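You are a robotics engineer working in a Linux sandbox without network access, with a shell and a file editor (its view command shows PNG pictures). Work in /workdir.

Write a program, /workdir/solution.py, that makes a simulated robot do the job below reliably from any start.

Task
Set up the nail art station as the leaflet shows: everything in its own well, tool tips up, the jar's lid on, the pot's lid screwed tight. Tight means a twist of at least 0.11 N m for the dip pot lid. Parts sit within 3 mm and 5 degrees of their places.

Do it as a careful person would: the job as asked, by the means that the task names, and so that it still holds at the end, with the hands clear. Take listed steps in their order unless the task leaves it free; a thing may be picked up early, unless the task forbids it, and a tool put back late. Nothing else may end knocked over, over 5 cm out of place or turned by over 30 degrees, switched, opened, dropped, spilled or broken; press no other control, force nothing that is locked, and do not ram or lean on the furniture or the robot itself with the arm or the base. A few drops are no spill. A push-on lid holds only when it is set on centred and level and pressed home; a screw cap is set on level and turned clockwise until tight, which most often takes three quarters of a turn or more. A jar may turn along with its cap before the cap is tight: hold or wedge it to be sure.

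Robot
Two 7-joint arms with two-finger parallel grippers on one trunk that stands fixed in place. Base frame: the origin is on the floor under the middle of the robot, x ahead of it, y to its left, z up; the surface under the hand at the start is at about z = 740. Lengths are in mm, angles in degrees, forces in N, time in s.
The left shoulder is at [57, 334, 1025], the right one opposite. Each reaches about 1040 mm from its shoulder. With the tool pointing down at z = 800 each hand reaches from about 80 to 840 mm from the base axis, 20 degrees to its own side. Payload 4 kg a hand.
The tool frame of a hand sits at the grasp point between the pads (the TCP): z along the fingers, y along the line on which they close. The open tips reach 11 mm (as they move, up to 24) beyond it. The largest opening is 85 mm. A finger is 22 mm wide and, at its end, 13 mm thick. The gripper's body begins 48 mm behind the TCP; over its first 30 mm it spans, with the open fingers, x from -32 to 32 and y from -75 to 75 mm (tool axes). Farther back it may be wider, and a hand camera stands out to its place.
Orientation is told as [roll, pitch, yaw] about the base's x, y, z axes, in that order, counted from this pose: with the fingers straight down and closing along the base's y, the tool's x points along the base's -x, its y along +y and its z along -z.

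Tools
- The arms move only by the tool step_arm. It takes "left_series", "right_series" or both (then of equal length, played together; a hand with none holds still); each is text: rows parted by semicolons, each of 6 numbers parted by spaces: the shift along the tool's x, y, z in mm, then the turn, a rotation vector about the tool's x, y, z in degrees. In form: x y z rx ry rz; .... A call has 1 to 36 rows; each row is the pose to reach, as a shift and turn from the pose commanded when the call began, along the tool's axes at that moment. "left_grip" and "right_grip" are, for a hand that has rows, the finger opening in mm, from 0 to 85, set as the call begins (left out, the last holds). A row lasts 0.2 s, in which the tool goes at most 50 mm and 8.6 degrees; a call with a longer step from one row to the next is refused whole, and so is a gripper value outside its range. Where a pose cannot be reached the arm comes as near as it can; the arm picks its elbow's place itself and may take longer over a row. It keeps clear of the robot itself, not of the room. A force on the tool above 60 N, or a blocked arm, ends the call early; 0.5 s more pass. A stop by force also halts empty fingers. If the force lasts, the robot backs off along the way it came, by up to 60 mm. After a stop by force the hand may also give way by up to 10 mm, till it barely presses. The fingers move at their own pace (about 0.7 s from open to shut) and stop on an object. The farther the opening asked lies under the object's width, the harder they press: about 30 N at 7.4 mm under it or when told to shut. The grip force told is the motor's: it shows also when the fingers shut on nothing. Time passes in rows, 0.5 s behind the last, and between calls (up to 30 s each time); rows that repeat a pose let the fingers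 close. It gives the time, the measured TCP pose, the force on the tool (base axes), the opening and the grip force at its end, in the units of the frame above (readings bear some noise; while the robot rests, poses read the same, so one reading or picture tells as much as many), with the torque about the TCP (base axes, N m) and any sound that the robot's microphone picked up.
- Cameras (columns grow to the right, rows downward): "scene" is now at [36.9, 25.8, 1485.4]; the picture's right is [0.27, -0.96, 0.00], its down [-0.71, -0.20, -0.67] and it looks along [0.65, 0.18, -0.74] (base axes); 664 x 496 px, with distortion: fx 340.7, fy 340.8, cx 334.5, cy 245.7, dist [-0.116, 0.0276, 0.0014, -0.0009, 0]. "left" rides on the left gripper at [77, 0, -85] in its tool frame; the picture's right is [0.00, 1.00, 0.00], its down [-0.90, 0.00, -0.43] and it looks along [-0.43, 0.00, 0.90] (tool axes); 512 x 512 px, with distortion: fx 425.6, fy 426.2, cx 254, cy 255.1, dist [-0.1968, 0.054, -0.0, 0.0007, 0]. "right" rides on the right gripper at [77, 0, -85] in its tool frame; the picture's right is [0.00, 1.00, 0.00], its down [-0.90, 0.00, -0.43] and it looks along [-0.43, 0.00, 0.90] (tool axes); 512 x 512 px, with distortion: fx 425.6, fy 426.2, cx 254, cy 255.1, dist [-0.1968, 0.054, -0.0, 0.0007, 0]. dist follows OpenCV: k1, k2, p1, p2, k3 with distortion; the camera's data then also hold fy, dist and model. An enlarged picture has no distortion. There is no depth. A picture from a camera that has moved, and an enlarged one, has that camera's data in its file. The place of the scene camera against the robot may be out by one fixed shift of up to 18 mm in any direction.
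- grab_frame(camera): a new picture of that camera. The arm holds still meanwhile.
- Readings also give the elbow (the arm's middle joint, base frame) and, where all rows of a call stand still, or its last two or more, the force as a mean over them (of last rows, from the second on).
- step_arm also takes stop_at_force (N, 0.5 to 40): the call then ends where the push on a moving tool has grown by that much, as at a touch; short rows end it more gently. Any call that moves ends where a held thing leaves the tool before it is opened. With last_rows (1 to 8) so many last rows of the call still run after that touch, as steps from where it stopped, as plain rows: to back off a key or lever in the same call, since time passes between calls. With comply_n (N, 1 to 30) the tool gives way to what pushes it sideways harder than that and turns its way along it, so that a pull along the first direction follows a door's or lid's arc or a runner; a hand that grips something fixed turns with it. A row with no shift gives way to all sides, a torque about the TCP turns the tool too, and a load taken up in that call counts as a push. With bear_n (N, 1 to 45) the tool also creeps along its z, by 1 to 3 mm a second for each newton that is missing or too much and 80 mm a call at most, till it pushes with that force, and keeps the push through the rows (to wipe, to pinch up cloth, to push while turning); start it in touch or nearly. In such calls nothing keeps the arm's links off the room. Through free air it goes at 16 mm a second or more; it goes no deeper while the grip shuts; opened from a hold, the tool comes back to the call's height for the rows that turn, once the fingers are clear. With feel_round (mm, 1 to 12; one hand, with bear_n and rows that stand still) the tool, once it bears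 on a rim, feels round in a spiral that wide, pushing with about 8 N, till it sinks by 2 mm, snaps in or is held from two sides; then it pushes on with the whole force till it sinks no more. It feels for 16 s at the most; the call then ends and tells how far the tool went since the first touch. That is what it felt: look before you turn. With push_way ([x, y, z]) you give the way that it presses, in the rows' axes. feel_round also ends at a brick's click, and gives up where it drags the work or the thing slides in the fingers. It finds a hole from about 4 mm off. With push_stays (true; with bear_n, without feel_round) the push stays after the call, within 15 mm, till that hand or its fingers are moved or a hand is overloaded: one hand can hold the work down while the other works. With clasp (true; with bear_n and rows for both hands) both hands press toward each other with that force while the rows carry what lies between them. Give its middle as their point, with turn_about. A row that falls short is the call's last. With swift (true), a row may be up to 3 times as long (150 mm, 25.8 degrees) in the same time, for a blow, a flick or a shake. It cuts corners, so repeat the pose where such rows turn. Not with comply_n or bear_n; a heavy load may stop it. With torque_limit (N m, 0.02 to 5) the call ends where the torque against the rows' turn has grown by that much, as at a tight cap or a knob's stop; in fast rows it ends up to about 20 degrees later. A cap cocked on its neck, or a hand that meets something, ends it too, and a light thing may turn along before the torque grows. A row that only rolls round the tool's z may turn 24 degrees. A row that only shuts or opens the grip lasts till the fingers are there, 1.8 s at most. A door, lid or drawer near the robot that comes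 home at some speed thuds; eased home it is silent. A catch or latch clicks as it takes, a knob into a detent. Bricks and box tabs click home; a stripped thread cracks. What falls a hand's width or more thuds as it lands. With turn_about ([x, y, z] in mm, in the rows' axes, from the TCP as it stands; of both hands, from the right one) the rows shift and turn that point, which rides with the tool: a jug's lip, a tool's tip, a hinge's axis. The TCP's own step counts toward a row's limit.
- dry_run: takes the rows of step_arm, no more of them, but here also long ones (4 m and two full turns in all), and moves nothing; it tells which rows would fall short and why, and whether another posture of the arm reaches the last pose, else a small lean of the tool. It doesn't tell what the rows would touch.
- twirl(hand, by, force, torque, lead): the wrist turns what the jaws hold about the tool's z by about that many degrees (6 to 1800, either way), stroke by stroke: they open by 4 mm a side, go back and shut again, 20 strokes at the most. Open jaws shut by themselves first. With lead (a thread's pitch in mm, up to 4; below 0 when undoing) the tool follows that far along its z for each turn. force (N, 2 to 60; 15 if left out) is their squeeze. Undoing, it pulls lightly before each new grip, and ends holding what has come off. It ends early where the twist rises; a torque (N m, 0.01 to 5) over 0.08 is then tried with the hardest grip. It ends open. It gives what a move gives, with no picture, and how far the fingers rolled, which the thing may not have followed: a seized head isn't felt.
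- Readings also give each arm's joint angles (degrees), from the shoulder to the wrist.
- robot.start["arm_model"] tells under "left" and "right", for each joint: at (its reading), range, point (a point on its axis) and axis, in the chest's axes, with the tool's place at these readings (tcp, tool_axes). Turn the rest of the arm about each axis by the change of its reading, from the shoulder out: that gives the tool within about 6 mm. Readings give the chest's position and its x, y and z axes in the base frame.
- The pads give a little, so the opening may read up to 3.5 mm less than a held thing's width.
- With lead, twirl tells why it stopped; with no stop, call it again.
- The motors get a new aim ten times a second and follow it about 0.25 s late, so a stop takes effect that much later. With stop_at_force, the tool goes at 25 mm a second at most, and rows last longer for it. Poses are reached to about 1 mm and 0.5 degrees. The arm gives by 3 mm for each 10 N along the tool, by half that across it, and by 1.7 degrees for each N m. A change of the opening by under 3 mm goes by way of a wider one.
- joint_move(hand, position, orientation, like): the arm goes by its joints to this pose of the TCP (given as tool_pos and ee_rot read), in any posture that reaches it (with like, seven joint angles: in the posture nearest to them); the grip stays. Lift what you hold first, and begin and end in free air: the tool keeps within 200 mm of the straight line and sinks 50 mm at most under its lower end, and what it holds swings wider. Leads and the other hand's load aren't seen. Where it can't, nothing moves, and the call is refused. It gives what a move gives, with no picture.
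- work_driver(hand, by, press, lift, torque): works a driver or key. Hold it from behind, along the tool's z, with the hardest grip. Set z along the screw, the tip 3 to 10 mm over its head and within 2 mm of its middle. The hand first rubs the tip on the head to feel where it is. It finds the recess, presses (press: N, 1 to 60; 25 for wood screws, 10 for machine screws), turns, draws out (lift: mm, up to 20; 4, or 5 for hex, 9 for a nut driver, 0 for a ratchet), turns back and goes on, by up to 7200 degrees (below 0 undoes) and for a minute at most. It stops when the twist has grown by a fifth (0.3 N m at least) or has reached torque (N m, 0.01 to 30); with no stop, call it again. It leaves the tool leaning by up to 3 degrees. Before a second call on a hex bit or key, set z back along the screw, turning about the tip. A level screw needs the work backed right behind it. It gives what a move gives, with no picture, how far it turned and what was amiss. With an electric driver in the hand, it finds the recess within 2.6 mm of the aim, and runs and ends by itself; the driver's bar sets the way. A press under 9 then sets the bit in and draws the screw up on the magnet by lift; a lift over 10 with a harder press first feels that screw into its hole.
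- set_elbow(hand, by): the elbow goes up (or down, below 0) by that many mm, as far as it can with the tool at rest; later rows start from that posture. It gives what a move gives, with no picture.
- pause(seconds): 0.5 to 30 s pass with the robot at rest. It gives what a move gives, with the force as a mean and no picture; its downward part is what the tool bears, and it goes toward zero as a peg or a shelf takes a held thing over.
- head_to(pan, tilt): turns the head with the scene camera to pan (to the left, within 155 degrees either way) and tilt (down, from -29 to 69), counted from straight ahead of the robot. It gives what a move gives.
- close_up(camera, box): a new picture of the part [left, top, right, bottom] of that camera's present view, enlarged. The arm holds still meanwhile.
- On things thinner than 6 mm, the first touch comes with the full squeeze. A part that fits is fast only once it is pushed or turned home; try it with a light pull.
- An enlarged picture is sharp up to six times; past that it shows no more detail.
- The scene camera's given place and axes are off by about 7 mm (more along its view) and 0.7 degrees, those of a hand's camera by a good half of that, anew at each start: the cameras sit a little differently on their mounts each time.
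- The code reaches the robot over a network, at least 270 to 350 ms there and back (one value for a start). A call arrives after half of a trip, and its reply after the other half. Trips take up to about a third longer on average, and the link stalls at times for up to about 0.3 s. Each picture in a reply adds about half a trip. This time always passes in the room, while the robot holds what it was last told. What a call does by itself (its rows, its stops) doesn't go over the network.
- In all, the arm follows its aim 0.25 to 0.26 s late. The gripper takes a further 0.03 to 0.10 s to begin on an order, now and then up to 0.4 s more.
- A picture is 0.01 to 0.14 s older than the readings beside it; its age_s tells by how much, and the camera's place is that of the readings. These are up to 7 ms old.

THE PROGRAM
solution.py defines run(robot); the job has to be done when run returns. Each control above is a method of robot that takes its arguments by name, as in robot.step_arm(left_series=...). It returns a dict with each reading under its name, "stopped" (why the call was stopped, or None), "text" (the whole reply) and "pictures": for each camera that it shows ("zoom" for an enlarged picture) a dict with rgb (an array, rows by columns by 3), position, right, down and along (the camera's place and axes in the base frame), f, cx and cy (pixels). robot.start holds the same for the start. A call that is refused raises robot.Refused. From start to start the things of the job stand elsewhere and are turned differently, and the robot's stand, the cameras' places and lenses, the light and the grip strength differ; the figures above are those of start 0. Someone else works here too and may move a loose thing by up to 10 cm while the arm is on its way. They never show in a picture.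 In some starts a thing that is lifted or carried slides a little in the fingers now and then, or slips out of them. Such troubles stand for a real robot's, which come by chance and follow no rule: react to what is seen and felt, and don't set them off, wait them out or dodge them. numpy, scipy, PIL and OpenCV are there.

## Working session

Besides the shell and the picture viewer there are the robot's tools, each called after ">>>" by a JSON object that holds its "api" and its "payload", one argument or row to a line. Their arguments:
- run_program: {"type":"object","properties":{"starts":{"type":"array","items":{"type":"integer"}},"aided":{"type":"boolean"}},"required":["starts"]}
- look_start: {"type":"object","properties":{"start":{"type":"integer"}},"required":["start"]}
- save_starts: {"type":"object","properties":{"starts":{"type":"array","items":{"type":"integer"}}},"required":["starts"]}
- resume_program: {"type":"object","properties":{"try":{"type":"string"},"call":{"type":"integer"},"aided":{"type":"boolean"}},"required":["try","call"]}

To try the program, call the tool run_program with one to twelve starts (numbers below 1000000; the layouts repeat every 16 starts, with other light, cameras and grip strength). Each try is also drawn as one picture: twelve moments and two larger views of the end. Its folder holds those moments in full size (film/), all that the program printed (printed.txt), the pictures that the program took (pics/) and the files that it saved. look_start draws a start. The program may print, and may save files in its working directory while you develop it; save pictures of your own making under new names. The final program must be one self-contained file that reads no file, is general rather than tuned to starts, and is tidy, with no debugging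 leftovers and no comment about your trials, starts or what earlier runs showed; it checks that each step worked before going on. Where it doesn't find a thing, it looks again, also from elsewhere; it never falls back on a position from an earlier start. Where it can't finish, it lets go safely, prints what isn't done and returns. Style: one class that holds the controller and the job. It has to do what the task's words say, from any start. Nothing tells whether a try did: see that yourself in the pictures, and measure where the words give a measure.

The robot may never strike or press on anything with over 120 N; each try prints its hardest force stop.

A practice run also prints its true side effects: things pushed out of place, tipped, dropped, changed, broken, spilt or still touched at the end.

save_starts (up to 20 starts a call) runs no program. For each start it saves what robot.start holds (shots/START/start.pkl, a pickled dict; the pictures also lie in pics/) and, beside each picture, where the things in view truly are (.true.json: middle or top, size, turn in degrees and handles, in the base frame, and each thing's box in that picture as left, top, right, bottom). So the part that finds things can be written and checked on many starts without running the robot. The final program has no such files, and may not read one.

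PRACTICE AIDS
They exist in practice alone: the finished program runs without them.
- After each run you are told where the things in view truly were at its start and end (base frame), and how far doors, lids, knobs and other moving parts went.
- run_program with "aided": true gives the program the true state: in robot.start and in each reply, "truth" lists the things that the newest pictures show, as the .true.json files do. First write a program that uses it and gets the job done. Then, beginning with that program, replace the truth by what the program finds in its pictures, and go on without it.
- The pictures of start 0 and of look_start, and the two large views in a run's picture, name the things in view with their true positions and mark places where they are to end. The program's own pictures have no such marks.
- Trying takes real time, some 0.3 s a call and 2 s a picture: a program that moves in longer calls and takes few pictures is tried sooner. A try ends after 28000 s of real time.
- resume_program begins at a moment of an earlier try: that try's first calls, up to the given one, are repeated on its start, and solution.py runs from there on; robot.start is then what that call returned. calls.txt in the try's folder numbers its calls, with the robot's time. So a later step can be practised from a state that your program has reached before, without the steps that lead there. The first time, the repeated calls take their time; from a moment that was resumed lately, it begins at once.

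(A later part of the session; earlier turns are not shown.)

```bash
cd /workdir/dev && cat p3_vision.py p4_hand.py
```

```text
# ------------------------------------------------------------------------------------ vision

# Hue with its spread, saturation range, and brightness range counted in the desk's brightness.
COLOURS = {
    "wood": (26, 13, 0.30, 0.80, 0.7, 99), "beech": (36, 18, 0.00, 0.68, 1.3, 99),
    "teal": (166, 20, 0.28, 1.00, 0.0, 99), "purple": (282, 42, 0.17, 0.75, 0.0, 99),
    "pink": (333, 16, 0.22, 0.80, 0.8, 99), "orange": (25, 12, 0.72, 1.00, 0.6, 99),
    "green": (128, 24, 0.38, 1.00, 0.0, 99), "brown": (14, 26, 0.30, 1.00, 0.0, 1.5),
    "cream": (40, 25, 0.00, 0.42, 1.3, 99), "white": (40, 180, 0.00, 0.28, 1.4, 99),
    "black": (40, 180, 0.00, 0.60, 0.0, 1.0), "red": (352, 14, 0.50, 1.00, 0.6, 99),
    "blue": (221, 16, 0.42, 1.00, 0.5, 99), "yellow": (52, 11, 0.36, 1.00, 1.0, 99),
    "steel": (40, 180, 0.00, 0.32, 1.2, 99), "paper": (50, 24, 0.06, 0.26, 0.85, 99),
    "desk": (40, 180, 0.00, 0.26, 0.0, 99),
}


def make_view(picture, pose, ground):
    """A picture with its lens and its camera's pose, balanced so that the desk at these spots is grey."""
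    rgb = cv2.GaussianBlur(picture["rgb"].astype(np.float32), (0, 0), 0.7)
    view = SimpleNamespace(
        rgb=rgb, pose=pose, focal=np.array([picture["f"], picture.get("fy", picture["f"])]),
        centre=np.array([picture["cx"], picture["cy"]]), size=np.array(rgb.shape[1::-1]),
        lens=np.array(picture.get("dist", np.zeros(5))), likeness={}, blockers=[])
    pixels = project(view, ground)
    colours = sample(rgb, pixels[in_picture(view, pixels)])
    for colours, tint in ((colours, 0.45), (rgb.reshape(-1, 3), 0.27)):
        top = colours.max(1, initial=0)
        grey = colours[(top - colours.min(1, initial=255) < tint * top) & (top > 20) & (top < 215)]
        if len(grey) > 15:
            break
    desk = np.median(grey, axis=0) if len(grey) else np.full(3, 70.0)
    gain = 1 + (desk.mean() / desk - 1) * ramp(rgb.max(2), 255, 215)[..., None]
    view.hsv, view.level = cv2.cvtColor((rgb * gain).astype(np.float32), cv2.COLOR_RGB2HSV), min(desk.mean(), 130)
    return view


def camera_pose(picture):
    pose = shift(*picture["position"])
    axes = np.stack([picture["right"], picture["down"], picture["along"]], 1)
    pose[:3, :3] = Rotation.from_matrix(axes).as_matrix()
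    return pose


def project(view, points):
    local = (points - view.pose[:3, 3]) @ view.pose[:3, :3]
    depth = np.maximum(local[..., 2], 1.0)
    x, y = np.clip(local[..., 0] / depth, -2, 2), np.clip(local[..., 1] / depth, -2, 2)
    k1, k2, p1, p2, k3 = view.lens
    r = x * x + y * y
    gain = 1 + r * (k1 + r * (k2 + r * k3))
    bent = np.stack([x * gain + 2 * p1 * x * y + p2 * (r + 2 * x * x),
                     y * gain + 2 * p2 * x * y + p1 * (r + 2 * y * y)], -1)
    return bent * view.focal + view.centre


def pixels_per_mm(view, point):
    return view.focal[0] / max((point - view.pose[:3, 3]) @ view.pose[:3, 2], 50.0)


def in_picture(view, pixels, margin=2.0):
    return ((pixels >= margin) & (pixels <= view.size - 1 - margin)).all(-1)


def sample(image, pixels):
    """The image at these pixels, and nought outside it."""
    flat = pixels.reshape(-1, 2).astype(np.float32)
    padded = np.vstack([flat, np.zeros((1024 - len(flat) % 1024, 2), np.float32)])
    values = cv2.remap(image, padded.reshape(-1, 1024, 2), None, cv2.INTER_LINEAR)
    return values.reshape(len(padded), -1)[:len(flat)].reshape(pixels.shape[:-1] + image.shape[2:])


def likeness(view, colour):
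    """How much each pixel looks like the colour, from 0 to 1."""
    if colour not in view.likeness:
        hue, spread, pale, deep, dark, bright = COLOURS[colour]
        h, s, v = cv2.split(view.hsv)
        glare = ramp(v, 180, 215)       # bright colours pale and drift
        tint = ramp(abs(wrap(h - hue)) - 12 * glare, spread + 10, spread)
        shade = ramp(v / view.level, dark - 0.25, dark) * ramp(v / view.level, bright + 0.5, bright)
        depth = ramp(s, deep + 0.12, deep)
        if pale:
            depth *= ramp(s * (1 + 0.5 * glare), max(pale - 0.12, pale / 2), pale)
        else:
            tint = np.maximum(tint, ramp(s, 0.2, 0.1))
        burnt = 0.6 * ramp(view.rgb.min(2), 205, 235) * (dark >= 0.8)       # light colours burn out to white
        view.likeness[colour] = np.maximum(tint * shade * depth, burnt).astype(np.float32)
    return view.likeness[colour]


def hidden(eye, points, blockers):
    """Which points lie behind or in one of the blockers: (solid, pose, added thickness)."""
    covered = np.zeros(len(points), bool)
    for body, pose, margin in blockers:
        back = inv(pose)
        start = apply(back, eye)
        rays = apply(back, points) - start
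        nearest = np.clip(rays @ (body.middle - start) / (rays * rays).sum(1), 0, 1)
        near = norm(start + nearest[:, None] * rays - body.middle, axis=1) < body.reach + margin + 1
        if near.any():
            outside = body.planes[:, :3] @ start + body.planes[:, 3] - margin
            slope = rays[near] @ body.planes[:, :3].T
            crossing = -outside / np.where(abs(slope) < 1e-9, 1e-9, slope)
            enter = np.where(slope < 0, crossing, 0).max(1)
            leave = np.where(slope >= 0, crossing, 1).min(1)
            covered[near] |= np.maximum(enter, 0) < np.minimum(leave, 1)
    return covered


def outline(view, model, pose, blockers=()):
    """Points on the edges that a part shows at this pose, with their normals in the picture."""
    eye = view.pose[:3, 3]
    loops = []
    for index, body in enumerate(model.solids):
        if body.colour is None:
            continue
        local = apply(inv(view.pose) @ pose, body.corners)
        flat = (local[:, :2] / np.maximum(local[:, 2:], 1.0)).astype(np.float32)
        order = cv2.convexHull(flat, clockwise=False, returnPoints=False).ravel()
        loops.append((index, body.corners[order]))
    loops += [(-1, rim) for rim in model.rims]
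    pitch = max(model.radius, model.height / 2) ** 0.5 / 2.6
    points, tangents, owners = [], [], []
    for index, loop in loops:
        sides = np.roll(loop, -1, 0) - loop
        shares = np.maximum(norm(sides, axis=1) / pitch, 0.6)
        ends = np.cumsum(shares)
        marks = np.arange(0.5, ends[-1])
        which = np.searchsorted(ends, marks)
        points.append(loop[which] + sides[which] * (1 - (ends[which] - marks) / shares[which])[:, None])
        tangents.append(sides[which] / norm(sides[which], axis=1)[:, None])
        owners.append(np.full(len(marks), index))
    points, tangents, owners = np.vstack(points), np.vstack(tangents), np.concatenate(owners)
    world = apply(pose, points)
    pixels = project(view, world)
    along = project(view, apply(pose, points + 0.1 * tangents)) - pixels
    normals = np.c_[along[:, 1], -along[:, 0]] / (norm(along, axis=1)[:, None] + 1e-9)
    facing = ~hidden(eye, world, [(body, pose, -0.25) for body in model.solids])
    shown = facing & ~hidden(eye, world, [*view.blockers, *blockers])
    return SimpleNamespace(points=points[shown], normals=normals[shown], owners=owners[shown],
                           whole=max(facing.sum(), 1))


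def shown_share(view, model, pose, blockers):
    """How much of a part at this pose would show in the picture."""
    edges = outline(view, model, pose, blockers)
    return in_picture(view, project(view, apply(pose, edges.points))).sum() / edges.whole


def contrast(one, other):
    return norm(one - other, axis=-1) / ((one + other).mean(-1) + 40)


def scores(view, model, edges, world, inset):
    """For sets of edge points: how well the colours fit, and how much contrast the edges have."""
    pixels = project(view, world)
    inner, outer = pixels - inset * edges.normals, pixels + inset * edges.normals
    seen = in_picture(view, pixels, inset)
    change = ramp(contrast(sample(view.rgb, inner), sample(view.rgb, outer)), 0.02, 0.22) * seen
    coloured, weight = 0.0, 1e-6
    for index, body in enumerate(model.solids):
        own = edges.owners == index
        if own.any():
            like = likeness(view, body.colour)
            fit = sample(like, inner[:, own]) * change[:, own]
            if body.colour != "black":
                fit *= 1 - 0.5 * sample(like, outer[:, own])
            share = (2.0 if index == 0 else 0.3 if body.colour == "black" else 1.0)
            coloured = coloured + share * fit.mean(1)
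            weight += share
    return coloured / weight + np.zeros(len(world)), change.sum(1) / max(len(edges.points), 1)


def measure(view, edges, pose, reach):
    """The nearest clear edge in the picture across each edge point, within so many pixels."""
    pixels = project(view, apply(pose, edges.points))
    pitch = 0.5 if reach < 8 else 1.0
    offsets = np.arange(-reach - 3 * pitch, reach + 3.1 * pitch, pitch)
    line = pixels[:, None] + edges.normals[:, None] * offsets[:, None]
    profile = sample(view.rgb, line)
    slope = norm(profile[:, 4:] - profile[:, :-4], axis=-1)
    strength = contrast(profile[:, 4:], profile[:, :-4])[:, 1:-1]
    peak = (slope[:, 1:-1] >= slope[:, :-2]) & (slope[:, 1:-1] > slope[:, 2:])
    merit = peak * np.minimum(strength, 0.5) * np.exp(-0.5 * (offsets[3:-3] / reach) ** 2)
    best, row = merit.argmax(1), np.arange(len(pixels))
    left, middle, right = (slope[row, best + k] for k in range(3))
    offset = offsets[3:-3][best] + pitch * 0.5 * (left - right) / (left - 2 * middle + right - 1e-6)
    weight = peak[row, best] * ramp(strength[row, best], 0.025, 0.14) * in_picture(view, line).all(1)
    offset = np.where(weight > 0, offset, 0.0)
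    return SimpleNamespace(view=view, points=edges.points, normals=edges.normals, weight=weight,
                           pixels=pixels + edges.normals * offset[:, None], outer=edges.owners >= 0)


def misfit(marks, pose, swell):
    """By how many pixels the edges of a part at this pose, with its outline swollen, miss the measured ones."""
    pixels = project(marks.view, apply(pose, marks.points))
    return ((pixels - marks.pixels) * marks.normals).sum(1) + swell * marks.outer


def solve(residuals, weight, start, spread, scale, rounds=3):
    """Robust least squares, each unknown drawn to nought according to its spread."""
    unknowns = np.array(start, float)
    pull = 1 / np.asarray(spread, float) ** 2
    for _ in range(rounds):
        error = residuals(unknowns)
        slopes = np.stack([residuals(unknowns + nudge) - error
                           for nudge in 0.01 * np.eye(len(unknowns))], 1) / 0.01
        weighted = slopes.T * (weight / (1 + (error / scale) ** 2) / (2 * scale) ** 2)
        unknowns -= np.linalg.solve(weighted @ slopes + np.diag(pull),
                                    weighted @ error + pull * unknowns)
    return unknowns


def refine(views, model, posed, spread, reach, blockers=()):
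    """Fits a part's edges to the pictures from so many mm off.  posed(unknowns) gives its pose.

    One more unknown stands for how much thinner or thicker blur and shading make the part look.
    """
    unknowns = np.zeros(len(spread) + 1)
    pose = posed(unknowns[:-1])
    for share, least in ((1.0, 3.5), (0.7, 3.0), (0.45, 2.5), (0.25, 2.0), (0.1, 2.0)):
        shown = [(view, outline(view, model, pose, blockers)) for view in views]
        shown = [(view, edges) for view, edges in shown
                 if in_picture(view, project(view, apply(pose, edges.points))).sum() >= 12]
        if not shown:
            return SimpleNamespace(pose=pose, score=0.0, support=0.0)
        pixels = [max(share * reach * pixels_per_mm(view, pose[:3, 3]), least) for view, _ in shown]
        marks = [measure(view, edges, pose, far) for (view, edges), far in zip(shown, pixels)]
        unknowns = solve(lambda u: np.concatenate([misfit(some, posed(u[:-1]), u[-1]) for some in marks]),
                         np.concatenate([some.weight for some in marks]), unknowns, [*spread, 0.2],
                         max(max(pixels) / 5, 0.45), rounds=2)
        pose = posed(unknowns[:-1])
    colour, support, share = np.transpose([grade(model, edges, some, pose, np.clip(unknowns[-1], -0.8, 0.8))
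                                           for (_, edges), some in zip(shown, marks)])
    colour, support = (np.average(values, weights=share) for values in (colour, support))
    enough = ramp(share.max(), 0.08, 0.3)
    return SimpleNamespace(pose=pose, score=np.sqrt(support * colour) * enough, support=support * enough)


def grade(model, edges, marks, pose, swell):
    """How well a fit's colours and edges agree with the picture, and how much of it shows: 0 to 1."""
    view, world = marks.view, apply(pose, edges.points)
    seen = max(in_picture(view, project(view, world)).sum(), 1)
    scale = pixels_per_mm(view, world.mean(0))
    close = ramp(abs(misfit(marks, pose, swell)), max(1.6, 0.8 * scale), max(0.8, 0.4 * scale))
    colour = scores(view, model, edges, world[None], max(1.8, 1.3 * scale))[0][0] * len(world) / seen
    return min(colour, 1.0), (marks.weight * close).sum() / seen, seen / min(edges.whole, 250)


def about_middle(model, pose, vector):
    """The pose shifted, and turned about the part's middle, along the axes of its frame of reference."""
    middle = apply(pose, [0, 0, model.height / 2])
    return shift(*middle) @ step(vector) @ shift(*-middle) @ pose


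def refine_level(views, model, pose, blockers=(), reach=5.0, rise=0.01):
    """Fits a part that rests on something level, whose height is known to within rise."""
    swivel = 10 if model.square or abs(pose[2, 2]) < 0.99 else 0.01
    return refine(views, model, lambda u: about_middle(model, pose, [*u[:3], 0, 0, u[3]]),
                  [2 * reach, 2 * reach, rise, swivel], reach, blockers)


def polish(views, model, pose, blockers=(), reach=5.0, rise=0.01):
    """The best of several level fits that begin close together, since edges side by side can trap one."""
    fits = [refine_level(views, model, pose, blockers, reach, rise)]
    if fits[0].support < 0.85:
        fits += [refine_level(views, model, shift(*nudge) @ fits[0].pose, blockers, 2.5, rise)
                 for nudge in ring(0, 3)[::8]]
    return max(fits, key=lambda fit: fit.score + fit.support)


def refine_freely(views, model, pose, blockers=(), reach=4.0, tilt=5.0):
    return refine(views, model, lambda u: about_middle(model, pose, u),
                  [2 * reach] * 3 + [tilt] * 3, reach, blockers)


def probes(body, attitude):
    """A few points within a body in this attitude."""
    spokes = body.corners[::len(body.corners) // 7] - body.middle
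    return apply(attitude, body.middle + np.vstack([0.4 * spokes, 0.88 * spokes]))


def ratings(view, model, attitude, spots, blockers=()):
    """How well a part in this attitude matches the picture at each of these spots, which lie close together."""
    edges = outline(view, model, shift(*spots.mean(0)) @ attitude, blockers)
    if len(edges.points) < 0.25 * edges.whole:
        return np.zeros(len(spots))
    thin = slice(None, None, max(len(edges.points) // int(1.5 * model.radius + 20), 1))
< truncated lines 288-290 >
... inset)
    return colour * (0.5 + edge)


def distinct(guesses, keep):
    """So many of the best rated poses, leaving out those that are much like a better one."""
    chosen = []
    for _, pose in sorted(guesses, key=lambda guess: -guess[0]):
        gaps = (vector_of(inv(other) @ pose) for other in chosen)
        if len(chosen) < keep and all(norm(apart[:3]) > 12 or norm(apart[3:]) > 20 for apart in gaps):
            chosen.append(pose)
    return chosen


def search(view, model, attitudes, spots, blockers=(), keep=4):
    """The likeliest poses of a part, from these attitudes (poses over the origin) at these spots."""
    body, eye, guesses = model.solids[0], view.pose[:3, 3], []
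    present = cv2.blur(likeness(view, body.colour), (5, 5))
    spots = spots[in_picture(view, project(view, spots), -60)]
    for attitude in attitudes:
        likely = spots[sample(present, project(view, spots[:, None] + probes(body, attitude))).mean(1) > 0.2]
        tiles = np.round(likely[:, :2] / (0.3 * (eye[2] - DESK)))
        for tile in np.unique(tiles, axis=0):
            group = likely[(tiles == tile).all(1)]
            total = ratings(view, model, attitude, group)
            guesses += [(total[k], shift(*group[k]) @ attitude) for k in np.argsort(-total)[:6] if total[k] > 0]
    return [pose for pose in distinct(guesses, 3 * keep)
            if hidden(eye, apply(pose, body.corners[::5]), blockers).mean() <= 0.8][:keep]


def plan_of(views, colour, spots):
    """How much each spot shows the colour in any of the pictures."""
    return np.max([sample(likeness(view, colour), project(view, spots)) for view in views], axis=0)


def desk_spots(views, height):
    """Spots that have the desk's colour all round them."""
    spots = sheet(WORK_AREA, 5, height)
    plan = (cv2.blur(plan_of(views, "desk", spots), (5, 5)) > 0.7).astype(np.uint8)
    plan = cv2.dilate(np.pad(plan, 30), np.ones((21, 21)))
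    plan = cv2.erode(plan, np.ones((31, 31)))[30:-30, 30:-30]
    return spots[::4, ::4][plan[::4, ::4] > 0]


def stencil(views, colour, spots, inner, outer, keep=3, yaws=range(0, 180, 4)):
    """Level poses at which a box of this colour shows within an outer box that lacks it.

    The spots are a square grid; a box is given by its least and greatest x and y.
    """
    plan = plan_of(views, colour, spots)
    pitch = spots[1, 0, 0] - spots[0, 0, 0]
    half = int(norm(np.abs(outer).reshape(2, 2).max(1)) / pitch) + 1
    offsets = np.moveaxis(np.mgrid[-half:half + 1, -half:half + 1], 0, -1) * pitch
    best, turns = np.zeros(plan.shape), np.zeros(plan.shape)
    for yaw in yaws:
        x, y = np.moveaxis(offsets @ turn(z=yaw)[:2, :2], -1, 0)
        inside, around = (ramp(np.min([x - a, b - x, y - c, d - y], axis=0), -pitch / 2, pitch / 2)
                          for a, b, c, d in (inner, outer))
        kernel = inside / inside.sum() - (around - inside) / (around - inside).sum()
        answer = cv2.filter2D(plan, -1, kernel.astype(np.float32), borderType=cv2.BORDER_CONSTANT)
        best, turns = np.maximum(best, answer), np.where(answer > best, yaw, turns)
    poses = []
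    while len(poses) < keep and best.max() > 0.15:
        cell = np.unravel_index(best.argmax(), best.shape)
        poses.append(shift(*spots[cell]) @ turn(z=turns[cell]))
        best[norm(spots - spots[cell], axis=-1) < 0.4 * (inner[1] - inner[0])] = 0
    return poses


def around(point, reach):
    return point[0] - reach, point[0] + reach, point[1] - reach, point[1] + reach


def sheet(area, pitch, height):
    """A square grid of spots over an area, which is given by its least and greatest x and y."""
    lines = np.arange(*area[:2], pitch), np.arange(*area[2:], pitch), [height]
    return np.stack(np.meshgrid(*lines, indexing="ij"), -1)[:, :, 0].astype(float)


def girth(model):
    return model.holds[0][1]


def lying(model, pose):
    """A part on its side along the pose's x, the middle of its main body over the pose's origin."""
    return pose @ shift(-model.solids[0].middle[2], 0, girth(model) / 2) @ turn(y=90) @ turn(z=90)


def find_upright(views, model, area, height, blockers):
    """Fits of a part that stands at this height in the area."""
    attitudes = [turn(z=yaw) for yaw in ((0, 30, 60) if model.square else (0,))]
    spots = sheet(area, 3.5, height).reshape(-1, 3)
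    return [refine_level(views, model, pose, blockers)
            for view in views for pose in search(view, model, attitudes, spots, blockers)]


def find_lying(views, model, area, height, blockers):
    """Fits of a part that lies on its side at about this height in the area."""
    box = np.array([-1, 1, 0, 0]) * model.solids[0].middle[2] + np.array([0, 0, -1, 1]) * girth(model) / 2
    spots = sheet(area, 2.0, height + girth(model) / 2)
    poses = stencil(views, model.solids[0].colour, spots, box, box + [-10, 10, -7, 7], keep=4)
    return [refine_level(views, model, lying(model, pose @ shift(z=-girth(model) / 2) @ turn(z=yaw)),
                         blockers, reach=6.0) for pose in poses for yaw in (0, 180)]


def patches(views, model, area, floor, blockers):
    """Up to three clouds of spots at which the pictures agree on a patch of a part's colour and size."""
    spots = np.vstack([sheet(area, 4, floor + height).reshape(-1, 3) for height in range(4, 112, 4)])
    merits = []
    for view in views:
        like, size = likeness(view, model.solids[0].colour), girth(model) * pixels_per_mm(view, spots.mean(0))
        patch = cv2.GaussianBlur(like, (0, 0), size / 5) - cv2.GaussianBlur(like, (0, 0), 0.8 * size)
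        merits.append(sample(patch, project(view, spots)))
    likely = np.sort(merits, axis=0)[-2] > 0.06
    spots, merits = spots[likely], np.array(merits)[:, likely]
    shown = np.array([in_picture(view, project(view, spots))
                      & ~hidden(view.pose[:3, 3], spots, [*view.blockers, *blockers]) for view in views])
    merit = (np.sqrt(merits.clip(0)) * shown).sum(0) / (shown.sum(0) + 0.5) * (shown.sum(0) > 1)
    clouds = []
    while len(clouds) < 3 and merit.max(initial=0) > 0.15:
        apart = norm(spots - spots[merit.argmax()], axis=1)
        near = apart < model.solids[0].reach
        clouds.append(spots[np.argsort(-merit * near)[:min((merit * near > 0.6 * merit.max()).sum(), 900)]])
        merit[near] = 0
    return clouds


def all_attitudes(model):
    """Attitudes spread over all the ways that a part may point, with its main body's middle at the origin."""
    middle = model.solids[0].middle
    pitch = np.clip(600 / (model.height - middle[2]), 8, 15)
    return [turn(z=azimuth) @ turn(y=tilt) @ turn(z=spin) @ shift(*-middle)
            for tilt in np.linspace(0, 180, 2 * round(90 / pitch) + 1)
            for azimuth in np.linspace(0, 360, int(360 / pitch * np.sin(np.radians(tilt))) + 1, endpoint=False)
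            for spin in ((30, 60, 90) if model.square else (90,))]


def find_anyhow(views, model, cloud, organiser, blockers):
    """Fits of a part in any attitude, with the middle of its main body in this cloud of spots."""
    body, guesses, centre = model.solids[0], [], cloud.mean(0)
    present = [cv2.blur(likeness(view, body.colour), (5, 5)) for view in views]
    blockers = [blocker for blocker in blockers
                if norm(apply(blocker[1], blocker[0].middle) - centre) < blocker[0].reach + 110]
    for attitude in all_attitudes(model):
        spots = cloud[sunk(organiser, cloud[:, None] + apply(attitude, body.corners[::6])) < 3]
        points = spots[:, None] + probes(body, attitude)
        merit = np.mean([sample(image, project(view, points)).mean(1) for view, image in zip(views, present)], axis=0)
        if (merit > 0.2).any():
            spots = spots[np.argsort(-merit)[:80]]
            guesses.append((merit.max(), attitude, spots))
    rated = []
    for _, attitude, spots in sorted(guesses, key=lambda guess: -guess[0])[:600]:
        total = sum(ratings(view, model, attitude, spots, blockers) for view in views)
        rated.append((total.max(), shift(*spots[total.argmax()]) @ attitude))
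    return [refine_freely(views, model, pose, blockers, reach=6, tilt=10) for pose in distinct(rated, 6)]


def right_way_up(views, model, fit, blockers):
    """This fit or the one end over end, whichever has the part's mouth where the pictures show one."""
    if model.mouth is None:
        return fit
    middle, mouth = model.solids[0].middle, SimpleNamespace(**{**vars(model), "rims": [model.mouth]})
    turned = refine_freely(views, model, fit.pose @ shift(*middle) @ turn(x=180) @ shift(*-middle), blockers, reach=2)

    def evidence(fit):
        shown = []
        for view in views:
            edges = outline(view, mouth, fit.pose, blockers)
            marks = measure(view, edges, fit.pose, 2.0)
            shown += list((marks.weight * (abs(misfit(marks, fit.pose, 0)) < 1.2))[edges.owners < 0])
        return (sum(shown) + 8) / (len(shown) + 20)

    chosen = max(fit, turned, key=evidence) if turned.score > fit.score - 0.2 else fit
    return SimpleNamespace(pose=chosen.pose, score=max(fit.score, chosen.score), support=chosen.support)


def best_of(fits):
    return max(fits, key=lambda fit: fit.score, default=SimpleNamespace(pose=None, score=0.0, support=0.0))


def dots_turn(view, pose):
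    """How far the saucer's orange and blue dots are turned from where this pose has them, or None."""
    floor = grid(15, 0.4) + [0, 0, 5.5]
    red, _, blue = sample(view.rgb, project(view, apply(pose, floor))).T
    warmth = (red - blue) / (red + blue + 10)
    dots = []
    for tint in (warmth - np.median(warmth), np.median(warmth) - warmth):
        core = np.argsort(-tint)[:30]
        near = norm(floor - np.median(floor[core], axis=0), axis=1) < 5
        weights = near * ramp(tint / (tint[core[20]] + 1e-6), 0.3, 0.6) + 1e-9
        dots.append(np.average(floor, axis=0, weights=weights))
    if abs(norm(dots[1] - dots[0]) - 17) > 2:
        return None
    return bearing(dots[1] - dots[0]) + 31.5


def slit_turn(view, pose):
    """By how much (0 or 90) the slit in the pot's sponge, which runs along its labels, is turned, or None."""
    sponge = grid(11, 0.5) + [0, 0, 63]
    red = sample(view.rgb, project(view, apply(pose, sponge)))[:, 0]
    along, across, _ = sponge[np.argsort(red)[:60]].var(0)
    return 0 if along > 4 * across else 90 if across > 4 * along else None


# ---------------------------------------------------------------------------- hands and arms

SIDES = {"left": 1, "right": -1}
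OTHER = {"left": "right", "right": "left"}
DOWN = np.diag([-1.0, 1.0, -1.0, 1.0])
MOUNT = shift(77, 0, -85) @ turn(y=-25.5) @ turn(z=90)      # a hand camera's pose by the drawing
UPPER_ARM, FOREARM, WRIST = 421.0, 314.0, 310.0
STEEP = 60      # the most that a hand leans when it sets a part down upright


def hand_pose(point, yaw, lean=0.0):
    """Fingers down, or leaning so that they point away from the camera's side."""
    return shift(*point) @ turn(z=yaw) @ turn(y=-lean) @ DOWN


def fingertip(width):
    """How far the fingertips reach beyond the grasp point at this opening."""
    return np.sqrt(57.5 ** 2 - (width / 2 - 5.5) ** 2) - 33


@lru_cache(maxsize=None)
def grasp_on(name, yaw, lean=0, hold=None):
    """A hand's pose in a part's frame: on its upper end, or across it at a hold (a height and its width)."""
    model, slant = PARTS[name], np.radians(abs(lean))
    if hold:
        return hand_pose([0, 0, hold[0]], yaw, lean) @ shift(z=8 - fingertip(hold[1]))
    height = max(model.tips + 8, 2.5 + 8 * np.cos(slant) + 11 * np.sin(slant))
    return hand_pose([0, 0, height], yaw, lean) @ shift(z=8 - fingertip(model.width))


@lru_cache
def hand_solids(width):
    """The hand's bodies at this opening; the four of the fingers come first."""
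    tip, half = fingertip(width), width / 2
    pad = (11, [(half, tip), (half + 9, tip), (half + 14, tip - 12), (half + 14, tip - 38), (half, tip - 38)])
    links = (19, [(half + 1, tip - 40), (half + 17, tip - 28), (half + 32, tip - 50), (66, -72), (8, -80)])
    fingers = [solid(None, [(x, side * y, z) for x in (-depth, depth) for y, z in profile])
               for depth, profile in (pad, links) for side in (-1, 1)]
    return [*fingers, solid(None, rectangle(-48, 32, 45), rectangle(-78, 38, 68), rectangle(-100, 40, 68)),
            solid(None, rectangle(-68, 32, 48, (64, 0)), rectangle(-130, 36, 48, (68, 0))),
            solid(None, ring(-100, 50)[::5], ring(-WRIST - 45, 50)[::5])]


def posture(shoulder, pose):
    """For an arm with its elbow up: how far it is stretched, and its wrist's bend and roll.

    The roll runs from 0 to 360 between the last joint's stops.
    """
    span = apply(pose, [0, 0, -WRIST]) - shoulder
    stretch = norm(span)
    along = span / stretch
    rising = UP - along * along[2]
    near = (UPPER_ARM ** 2 - FOREARM ** 2 + stretch ** 2) / (2 * stretch)
    forearm = span - near * along - np.sqrt(max(UPPER_ARM ** 2 - near ** 2, 0)) * rising / norm(rising)
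    pivot = np.cross(forearm, pose[:3, 2]) @ pose[:3, :3]
    return stretch, angle_between(forearm, pose[:3, 2]), np.degrees(np.arctan2(-pivot[0], pivot[1])) % 360


def strain(shoulder, pose):
    """How awkward a pose is for an arm: infinite where it is out of reach."""
    stretch, bend, roll = posture(shoulder, pose)
    from_trunk = norm(apply(pose, [0, 0, -WRIST])[:2])
    if not (280 < stretch < 715 and 12 < bend < 108 and 25 < roll < 335 and from_trunk > 250):
        return np.inf
    return (8 * ((roll - 180) / 120) ** 2 + max(stretch - 680, 0) / 4 + max(330 - stretch, 0) / 4
            + max(25 - bend, 0))


def drawn_in(shoulder, pose):
    """A pose with the fingers down that is near this one, and no harder to reach."""
    spot = min(apply(pose, [[0, 0, 0], [0, 0, -WRIST]]), key=lambda spot: norm((spot - shoulder)[:2]))
    return hand_pose([*spot[:2], pose[2, 3]], attitude_of(pose)[0])


def attitude_of(pose):
    """A hand's yaw, pitch and roll, counted from fingers down."""
    return Rotation.from_matrix((pose @ DOWN)[:3, :3]).as_euler("ZYX", degrees=True)


def between(start, end, count, extra=0.0):
    """So many poses on the way from start to end, with an extra turn about the vertical."""
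    first = attitude_of(start)
    change = wrap(attitude_of(end) - first) + [extra, 0, 0]
    poses = []
    for share in np.arange(1, count + 1) / count:
        pose = shift(*(start[:3, 3] + share * (end[:3, 3] - start[:3, 3])))
        pose[:3, :3] = Rotation.from_euler("ZYX", first + share * change, degrees=True).as_matrix()
        poses.append(pose @ DOWN)
    return poses


def line(start, end, pace=40.0, extra=0.0):
    """The rows from start to end, none longer than pace."""
    swing = norm(wrap(attitude_of(end) - attitude_of(start)) + [extra, 0, 0])
    count = max(norm(end[:3, 3] - start[:3, 3]) / pace, swing / 7.5, 1)
    return between(start, end, int(np.ceil(count - 1e-6)), extra)
```

```bash
cd /workdir/dev && sed -n 1,480p p5_robot.py
```

```text
# ---------------------------------------------------------------------------------- the robot

SEEN = 0.5          # the least score at which a part counts as found
TIGHT = 0.2         # the twist, in N m, to which the pot's lid is screwed; the task asks for 0.11
PITCH = 3.0         # of the pot's thread
SLIDE = 16.0        # how far a carried part may slide in the fingers and still clear everything
TRIES = 8           # for each part


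class Setback(Exception):
    """A step did not work out."""


class Station:
    """The controller and the job."""

    def __init__(self, robot):
        self.robot = robot
        self.readings = dict(robot.start)
        chest, arms = np.array(robot.start["chest position"]), robot.start["arm_model"]
        self.shoulders = {hand: chest + arms[hand]["point"][1] for hand in SIDES}
        self.mounts = dict.fromkeys(SIDES, MOUNT)
        self.scene_error = np.eye(4)
        self.desk = DESK
        self.organiser = None
        self.leaflets = []
        self.rest = None
        self.ground = np.zeros((0, 3))      # spots that look like the desk
        self.shelf = np.zeros((0, 3))       # those of them on which a part can safely be set down
        self.models = dict(PARTS)
        self.places = {}        # where each part was last seen
        self.last_seen = {}     # the same for parts that have gone missing
        self.unsearched = {}    # for a missing part: the spots at which no hand has looked for it yet
        self.held = {}          # for a hand that holds a part: its name and its pose in the hand
        self.seated = set()     # the parts that have been put in their places
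        self.relayed = set()    # the parts that have been set down on their way
        self.snags = []         # a hand's poses for grips that came to nothing
        self.mirages = []       # parts that the head took to be where a hand then did not find them

    # ------------------------------------------------------------------------------ readings

    def call(self, control, **arguments):
        try:
            reply = getattr(self.robot, control)(**arguments)
        except self.robot.Refused as refusal:
            raise Setback(f"a move was refused: {refusal}") from refusal
        self.readings.update(reply)
        return reply["stopped"]

    def tool(self, hand):
        pose = shift(*self.readings[f"{hand}_tool_pos"])
        pose[:3, :3] = Rotation.from_euler("xyz", self.readings[f"{hand}_ee_rot"], degrees=True).as_matrix()
        return pose @ DOWN

    def width(self, hand):
        return self.readings[f"{hand}_width"]

    def bodies(self, width):
        return hand_solids(int(np.clip(round(width), 0, 85)))

    def load(self, hand):
        """The pose of the part that a hand holds."""
        return self.tool(hand) @ self.held[hand][1]

    # ----------------------------------------------------------------------- what stands where

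    def parts_but(self, names):
        return [(self.models[name], pose) for name, pose in self.places.items() if name not in names]

    def obstacles(self, *names):
        """Points on all that stands on the desk, but for these parts."""
        things = [(ORGANISER, self.organiser), *((LEAFLET, pose) for pose in self.leaflets)]
        if self.rest is not None and not set(names) & set(TOOLS):
            things.append((REST, self.rest))
        return np.vstack([apply(pose, model.skin) for model, pose in things + self.parts_but(names)])

    def blockers(self, *names):
        """What may hide a thing from a camera, but for the things named."""
        things = self.parts_but(names)
        things += [(self.models[name], self.load(hand)) for hand, (name, *_) in self.held.items() if name not in names]
        if "organiser" not in names:
            things.append((ORGANISER, self.organiser))
        return [(body, pose, 1.5) for model, pose in things for body in model.solids]

    def target(self, name):
        """Where the leaflet puts a part."""
        if name in LIDS:
            vessel, height = LIDS[name]
            return self.places[vessel] @ shift(z=height)
        x, y, _, depth = WELLS[name]
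        return self.organiser @ shift(x, y, TOP - depth)

    def vacant(self, name, pose):
        """Whether a part could be here, given what else is."""
        middle = apply(pose, self.models[name].solids[0].middle)
        for leaflet in self.leaflets:
            x, y, _ = apply(inv(leaflet), middle)
            if abs(x) < 210 and y > 0:
                return False
        if sunk(self.organiser, apply(pose, self.models[name].skin)) > 4:
            return False
        return all(gap(model.solids, where, middle[None]) > 3 for model, where in self.parts_but([name]))

    # -------------------------------------------------------------------------------- moving

    def play(self, hand, poses, grip=None, **options):
        """Moves a hand through these poses, and tells why it stopped early if it did."""
        if grip is not None:
            options[f"{hand}_grip"] = float(np.clip(grip, 0, 85))
        for first in range(0, len(poses), 30):
            back = inv(self.tool(hand))
            if first and norm((back @ poses[first - 1])[:3, 3]) > 15:
                raise Setback("the arm fell short")
            rows = (" ".join(f"{value:.2f}" for value in vector_of(back @ pose)) for pose in poses[first:first + 30])
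            stopped = self.call("step_arm", **{f"{hand}_series": ";".join(rows)}, **options)
            if self.slipped(hand):
                raise Setback("it slipped out of the fingers")
            if stopped:
                return stopped
        return None

    def slipped(self, hand):
        return hand in self.held and self.width(hand) < self.held[hand][2] - 4

    def move(self, hand, goal, grip=None, pace=40.0):
        """Moves a hand straight to a pose through free air."""
        stopped = self.play(hand, line(self.tool(hand), goal, pace), grip)
        if stopped:
            raise Setback(stopped)

    def settle(self, hand, goal, within=0.8):
        """Moves a hand straight to a pose and corrects what it falls short by."""
        for _ in range(4):
            error = vector_of(inv(self.tool(hand)) @ goal)
            if norm(error[:3]) < within and norm(error[3:]) < 0.5 * within + 0.2:
                return
            self.move(hand, goal, pace=20.0)
        if norm((self.tool(hand) - goal)[:3, 3]) > within + 2.5:
            raise Setback("the arm fell short")

    def feel(self, hand, goal, force, pace):
        """Moves a hand straight to a pose until it touches something; tells whether it did."""
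        return self.play(hand, line(self.tool(hand), goal, pace), stop_at_force=force) is not None

    def grip(self, hand, width):
        self.play(hand, [self.tool(hand)], grip=width)

    def path(self, hand, goal):
        """Poses on the way to a goal that keep the wrist off its stops, with the fingers down in between if need be."""
        start, shoulder, pace = self.tool(hand), self.shoulders[hand], 20 if hand in self.held else 40
        for first, last in ((start, goal), (drawn_in(shoulder, start), drawn_in(shoulder, goal))):
            head, tail = [start, *line(start, first, pace)], line(last, goal, pace)
            roll = 180 - SIDES[hand] * self.readings[f"{hand}_joint angles"][6]
            for pose in [*head, *between(first, last, 24), *tail]:
                roll += wrap(posture(shoulder, pose)[2] - roll)
            poses = [*head, *line(first, last, pace, -360 * (roll // 360)), *tail]
            stretch, bend, _ = np.max([posture(shoulder, pose) for pose in poses], axis=0)
            if stretch < 722 and bend < 112:
                break
        return poses

    def route(self, hand, goal, width):
        """Poses that lead a hand over everything to a spot above the goal; a load stays as low as it can."""
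        path = self.path(hand, goal)
        groups = [(self.bodies(width), np.eye(4))]
        if hand in self.held:
            name, inside, _ = self.held[hand]
            groups += [(self.models[name].solids, shift(z=slide) @ inside) for slide in (0, SLIDE)]
        corners = np.vstack([apply(inside, body.corners) for bodies, inside in groups for body in bodies])
        points = np.zeros((0, 3)) if self.organiser is None else self.obstacles()
        low = (hand in self.held and {*self.places, *self.seated, name} == set(PARTS)
               and np.ptp([tilt_of(pose) for pose in path]) < 20)

        def clear_height(pose):
            height = self.desk + (8 if low else 92) - (corners @ pose[2, :3]).min()
            if not low or pose is path[0]:
                height = max(height, pose[2, 3])
            while height < self.desk + 400 and any(
                    gap(bodies, shift(z=height - pose[2, 3]) @ pose @ inside, points) < 12 for bodies, inside in groups):
                height += 8
            return height

        heights = maximum_filter1d([clear_height(pose) for pose in path], 3)
        heights[-1] = max(heights[-1], goal[2, 3])
        heights = np.minimum(np.maximum.accumulate(heights), np.maximum.accumulate(heights[::-1])[::-1])
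        return [shift(z=height - pose[2, 3]) @ pose for pose, height in zip(path, heights)]

    def travel(self, hand, goal, grip=None, within=3.0):
        """Takes a hand to a pose by rising, crossing over, and coming down; with a load it goes slowly."""
        poses = self.route(hand, goal, max(self.width(hand), grip or 0))
        rows = line(self.tool(hand), poses[0], 20)
        for one, other in zip(poses, poses[1:]):
            rows += line(one, other, 22 if hand in self.held else 44)
        stopped = self.play(hand, rows, grip)
        if stopped:
            raise Setback(stopped)
        self.settle(hand, goal, within)

    def twisted(self, hand):
        swivel, pitch, twist, _, _, bend, _ = self.readings[f"{hand}_joint angles"]
        return abs(swivel) > 80 or pitch < 0 or abs(twist) > 100 or bend < 0

    def park(self, hand):
        """Takes a hand out of the other's way and out of the head's view, and untwists its arm."""
        side = SIDES[hand]
        goal = hand_pose([460, 560 * side, self.desk + 280], 180)
        if norm((self.tool(hand) - goal)[:3, 3]) < 20:
            return
        with suppress(Setback):
            self.travel(hand, goal, within=8.0)
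        astray = norm((self.tool(hand) - goal)[:3, 3]) > 20
        if (astray or self.twisted(hand)) and hand not in self.held and self.tool(hand)[2, 3] > self.desk + 220:
            self.call("joint_move", hand=hand, position=goal[:3, 3].tolist(), orientation=[0, 0, 180],
                      like=[15 * side, 25, -20 * side, 85, 10 * side, 75, -20 * side])
        elif astray:
            self.move(hand, shift(z=60) @ self.tool(hand))
            raise Setback("an arm could not get out of the way")

    def reach_out(self, hand, goal, grip=None):
        self.park(OTHER[hand])
        self.travel(hand, goal, grip)

    # -------------------------------------------------------------------------------- seeing

    def bare_desk(self, camera):
        """The spots on the desk that the organiser does not hide from a camera."""
        if self.organiser is None:
            return self.ground
        return self.ground[~hidden(camera[:3, 3], self.ground, [(ORGANISER.solids[0], self.organiser, 20)])]

    def look(self, hand):
        picture = self.robot.grab_frame(camera=hand)["pictures"][hand]
        pose = self.tool(hand) @ self.mounts[hand]
        view = make_view(picture, pose, self.bare_desk(pose))
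        view.blockers = [(body, self.tool(hand), 1.5) for body in self.bodies(self.width(hand))[:4]]
        view.blockers += [(body, self.tool(OTHER[hand]), 3.0) for body in self.bodies(self.width(OTHER[hand]))]
        return view

    def survey(self):
        """Three enlarged pictures of the desk from the head, with the arms out of the way."""
        for hand in SIDES:
            self.park(hand)
        self.call("head_to", pan=3, tilt=55)
        lens, views = self.robot.start["pictures"]["scene"], []
        for column in (-1, 0, 1):
            box = np.array([column - 1, -0.78, column + 1, 0.78]) * 0.45 * lens["f"] + [lens["cx"], lens["cy"]] * 2
            box = np.clip(box, 0, [*lens["rgb"].shape[1::-1]] * 2).astype(int).tolist()
            picture = self.robot.close_up(camera="scene", box=box)["pictures"]["zoom"]
            pose = self.scene_error @ camera_pose(picture)
            views.append(make_view(picture, pose, self.bare_desk(pose)))
        return views

    def find_organiser(self, views):
        box, blockers, fits = np.array([-150, 150, -80, 80]), self.blockers("organiser"), []
        for rough in stencil(views, "wood", sheet(WORK_AREA, 5, self.desk + TOP), box, box + [-30, 30, -30, 30]):
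            view = min(views, key=lambda view: norm(project(view, rough[:3, 3]) - view.size / 2))
            attitudes = [turn(z=bearing(rough[:, 0]) + yaw) for yaw in (-2, 0, 2, 178, 180, 182)]
            for pose in search(view, ORGANISER, attitudes, grid(24, 3) + rough[:3, 3] - TOP * UP, keep=3):
                fits.append(refine_level([view], ORGANISER, pose, blockers, reach=4, rise=3))
        fit = best_of(fits)
        if fit.score < SEEN:
            raise Setback("the organiser was not found")
        return fit.pose

    def find_leaflets(self, views):
        area = (apply(self.organiser, ORGANISER.corners)[:, 0].max(), 1000, -540, 900)
        poses = stencil(views, "paper", sheet(area, 4, self.desk), (-210, 210, 0, 36), (-240, 240, -24, 36),
                        keep=4, yaws=range(-120, -59, 3))
        self.leaflets = []
        for fit in sorted((refine_level(views, LEAFLET, pose, reach=12) for pose in poses), key=lambda fit: -fit.score):
            if fit.score > 0.4 and all(abs(apply(inv(other), fit.pose[:3, 3])[0]) > 380 for other in self.leaflets):
                self.leaflets.append(fit.pose)

    def find(self, views, name, area=WORK_AREA):
        """The best fit of a part in this area: a tool on the rest or the desk, anything else upright."""
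        model, blockers = self.models[name], self.blockers(name)
        if name in TOOLS:
            fits = [fit for height in ((14, 0) if self.rest is not None else (14,))
                    for fit in find_lying(views, model, area, self.desk + height, blockers)]
            for fit in fits if self.rest is not None else ():
                x, y, z = apply(inv(self.rest) @ fit.pose, model.solids[0].middle)
                fit.score -= 0.1 * ((abs(x) < 45 and abs(y) < 70) != (z > 11))      # it neither floats nor sinks
        else:
            fits = find_upright(views, model, area, self.desk, blockers)
            if name in self.last_seen:
                fits += [fit for fit in find_upright(views, model, area, self.desk + TOP, blockers)
                         if sunk(self.organiser, fit.pose[None, :3, 3]) > -30]
        fit = best_of(fit for fit in fits if self.vacant(name, fit.pose))
        return polish(views, model, fit.pose, blockers, reach=2.5) if fit.score > 0.2 else fit

    def find_parts(self, views):
        """Finds the parts that are not yet in place; the most telling ones go first."""
        names = ("jar", "pot", "pot lid", "amber", "jade", "cocoa", *TOOLS, "ivory", "saucer", "jar lid")
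        names = [name for name in names if name not in self.seated]
        for name in names:
            self.places.pop(name, None)
        for name in names:
            fit = self.find(views, name)
            if fit.score > SEEN - 0.05 and not any(other == name and norm((pose - fit.pose)[:3, 3]) < 10
                                                   for other, pose in self.mirages):
                self.places[name] = fit.pose

    def resurvey(self):
        """New pictures from the head; the organiser is followed if they show it elsewhere."""
        views = self.survey()
        fit = refine_level(views, ORGANISER, self.organiser, self.blockers("organiser"))
        if fit.support < 0.5:
            self.follow(self.find_organiser(views))
        return views

    def seek(self, name):
        """Looks for a part with a hand where it was last seen, then with the head, then with a hand all over."""
        near = self.last_seen.get(name, self.rest if name in TOOLS and self.rest is not None else self.organiser)
        near = apply(near, self.models[name].solids[0].middle)[:2]
        if name in self.last_seen and self.search_round(name, near):
            return
        self.find_parts(self.resurvey())
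        spots = sheet(np.array(WORK_AREA) + [140, -90, 170, -100], 200, 0).reshape(-1, 3)[:, :2]
        spots = self.unsearched.setdefault(name, iter([near, *sorted(spots, key=lambda spot: norm(spot - near))]))
        if name not in self.places and not any(self.search_round(name, spot) for spot in islice(spots, 3)):
            raise Setback("it was not found")

    def search_round(self, name, spot):
        """Looks at a spot from three sides for a part in any attitude; tells whether it is there."""
        hand, model, blockers = "left" if spot[1] > 0 else "right", self.models[name], self.blockers(name)
        stations = ((-100, 270, 130), (100, 270, 130), (0, 290, 90), (180, 290, 110), (50, 300, 60), (180, 300, 0))
        views = list(islice(self.views_round(hand, np.r_[spot, self.desk + 25], stations), 3))
        if len(views) < 2:
            return False
        fit = self.find(views, name, around(spot, 140))
        fit.score += 0.08       # a thing at rest is most often level
        for cloud in patches(views, model, around(spot, 140), self.desk, blockers):
            if fit.score < SEEN + 0.3:
                fits = find_anyhow(views, model, cloud, self.organiser, blockers)
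                fit = best_of([fit, *(other for other in fits if self.vacant(name, other.pose))])
        if fit.score < SEEN + 0.08:
            return False
        pose = right_way_up(views, model, fit, blockers).pose
        if tilt_of(pose) < 5:
            pose = polish(views, model, levelled(pose), blockers, reach=3, rise=2).pose
        self.places[name] = pose
        return True

    def views_round(self, hand, point, stations):
        """Pictures of a point from those stations (azimuth, height, distance out) that a hand can reach."""
        for azimuth, height, out in stations:
            pose = self.vantage(hand, point, bearing(point - self.shoulders[hand]) + SIDES[hand] * azimuth, height, out)
            if pose is not None:
                self.reach_out(hand, pose, grip=85)
                yield self.look(hand)

    def vantage(self, hand, point, azimuth, height, out):
        """A pose from which a hand's camera, so high and so far out to that side, sees the point."""
        eye = point + apply(turn(z=azimuth), [out, 0, height])
        points, options = self.obstacles(), []
        for lean, swing in product((0, 15, 30, -15, -30), (0, -20, 20, -45, 45, -90, 90)):
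            pose = hand_pose([0, 0, 0], azimuth + 180 + swing, lean)
            pose = shift(*(eye - apply(pose, MOUNT[:3, 3]))) @ pose
            askew = angle_between(point - eye, (pose @ MOUNT @ turn(x=6))[:3, 2])
            if askew < 20 and gap(self.bodies(85), pose, points) > 25:
                options.append((strain(self.shoulders[hand], pose) + askew, pose))
        cost, pose = min(options, key=lambda option: option[0], default=(np.inf, None))
        return pose if cost < np.inf else None

    def sight_organiser(self, view, rise=1.0):
        """The organiser's pose in a hand camera's picture, which may have it off in height by rise."""
        blockers = self.blockers("organiser")
        last = shift(z=self.desk - self.organiser[2, 3]) @ self.organiser
        fits = [refine_level([view], ORGANISER, last, blockers, 4, rise)]
        if fits[0].support < 0.7:
            attitudes = [turn(z=bearing(last[:, 0]) + yaw) for yaw in (-3, 0, 3)]
            guesses = [pose for height in {0, *np.round([-0.1 * rise, 0.1 * rise]) * 8}
                       for pose in search(view, ORGANISER, attitudes, last[:3, 3] + grid(45, 3) + height * UP, keep=2)]
            fits += [refine_level([view], ORGANISER, pose, blockers, 10, rise) for pose in [last, *guesses]]
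        fit = max(fits, key=lambda fit: fit.support)
        if fit.support < 0.5:
            raise Setback("the organiser is not where it was")
        return fit.pose

    def calibrate(self, hand):
        """Finds how a camera sits on its hand, from views of the organiser from all round."""
        middle = apply(self.organiser, [0, 0, TOP])
        towards = self.shoulders[hand] - middle
        point, sights = middle + 40 * towards * [1, 1, 0] / norm(towards), []
        stations = ((-110, 250, 120), (-45, 300, 60), (0, 260, 30), (45, 230, 150), (110, 270, 110))
        for view in self.views_round(hand, point, stations):
            with suppress(Setback):
                fit = refine_freely([view], ORGANISER, self.sight_organiser(view, rise=10), reach=3, tilt=2)
                sights.append((self.tool(hand), inv(view.pose) @ fit.pose))
        if len(sights) < 3:
            raise Setback("the organiser cannot be seen from enough sides")
        guess = shift(*self.organiser[:2, 3], self.desk) @ turn(z=bearing(self.organiser[:, 0]))

        def placed(unknowns):
            return shift(*unknowns[6:9]) @ guess @ turn(z=unknowns[9])

        def errors(unknowns):
            return np.concatenate([vector_of(inv(placed(unknowns)) @ tool @ MOUNT @ step(unknowns[:6]) @ seen)
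                                   * [1, 1, 1, 3, 3, 3] for tool, seen in sights])

        spread, unknowns = [6, 6, 8, 0.7, 0.7, 0.7, 50, 50, 0.7, 5], np.zeros(10)
        for scale in (20, 4, 1, 0.4):
            unknowns = solve(errors, 1.0, unknowns, spread, scale)
        if np.sort(abs(errors(unknowns)))[-3] > 2.5:
            raise Setback("the views of the organiser disagree")
        self.mounts[hand], self.organiser = MOUNT @ step(unknowns[:6]), placed(unknowns)

    def get_ready(self):
        views = self.survey()
        seen = self.organiser = self.find_organiser(views)
        self.ground = desk_spots(views, self.desk)
        self.find_leaflets(views)
        heights = []
        for hand in SIDES:
            self.calibrate(hand)
            heights.append(self.organiser[2, 3])
        self.desk = self.organiser[2, 3] = np.mean(heights)
        error = self.organiser @ inv(refine_freely(views, ORGANISER, seen, tilt=0.3).pose)
        self.scene_error = error @ self.scene_error
        for view in views:
            view.pose = error @ view.pose
        self.find_leaflets(views)
        self.find_parts(views)
        tools = [self.places[name] for name in TOOLS if name in self.places]
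        if tools:
            x, y, _ = np.mean([apply(pose, [0, 0, 55]) for pose in tools], axis=0)
            self.rest = shift(x, y, self.desk) @ turn(z=bearing(tools[0][:, 2]))
        self.ground = desk_spots(views, self.desk)
        points = self.obstacles()
        sides = ConvexHull(points[points[:, 2] < self.desk + 6, :2]).equations      # between these is desk
        self.shelf = self.ground[(self.ground[:, :2] @ sides[:, :2].T + sides[:, 2]).max(1) < -20]

    def lose(self, name, pose):
        self.places.pop(name, None)
        self.seated.discard(name)
        self.unsearched.pop(name, None)
        self.last_seen[name] = pose

    def sight(self, view, name):
        """Finds a part in a hand camera's picture, where it last was or near by; tells how far off."""
        model, last, blockers = self.models[name], self.places[name], self.blockers(name)
        rise = 5 if name in TOOLS else 0.01
        fit = polish([view], model, last, blockers, rise=rise)
        for reach in (20, 140):
            if fit.score < SEEN + 0.15:
                area = around(apply(last, model.solids[0].middle), reach + 60 * (name in TOOLS))
                fit = best_of([fit, self.find([view], name, area)])
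        if fit.score < SEEN:
            self.lose(name, last)
            self.mirages.append((name, last))
            raise Setback("it is not where it was")
        self.places[name] = fit.pose
        return norm((fit.pose - last)[:3, 3])

    def sight_neighbours(self, view, name):
        """Brings the places of the loose parts round a part up to date."""
        for other, pose in list(self.places.items()):
            if other == name or other in self.seated or norm((pose - self.places[name])[:2, 3]) > 200:
                continue
            model, blockers = self.models[other], self.blockers(other)
            fit = refine_level([view], model, pose, blockers, reach=7)
            if fit.score < 0.25 and shown_share(view, model, pose, blockers) > 0.6:
                fit = self.find([view], other, around(apply(pose, model.solids[0].middle), 170))
            if fit.score > SEEN + 0.1:
                self.places[other] = fit.pose

    def read_turn(self, view, name):
        """Finds which way the saucer's dots or the open pot's labels face."""
        marked = name == "saucer" or name == "pot" and "pot lid" not in self.seated
        if marked and tilt_of(self.places[name]) < 3:
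            by = (dots_turn if name == "saucer" else slit_turn)(view, self.places[name])
            if by is None:
                raise Setback("it cannot be seen which way it faces")
            self.places[name] = self.places[name] @ turn(z=by)

    def sight_load(self, hand, view):
        """Finds how a part sits in the fingers, which it may have slid in; tells by how much it has swung."""
        name, inside, width = self.held[hand]
        model, tool, blockers = self.models[name], self.tool(hand), self.blockers(name)
        pads = shift(z=fingertip(width) - 10)
```

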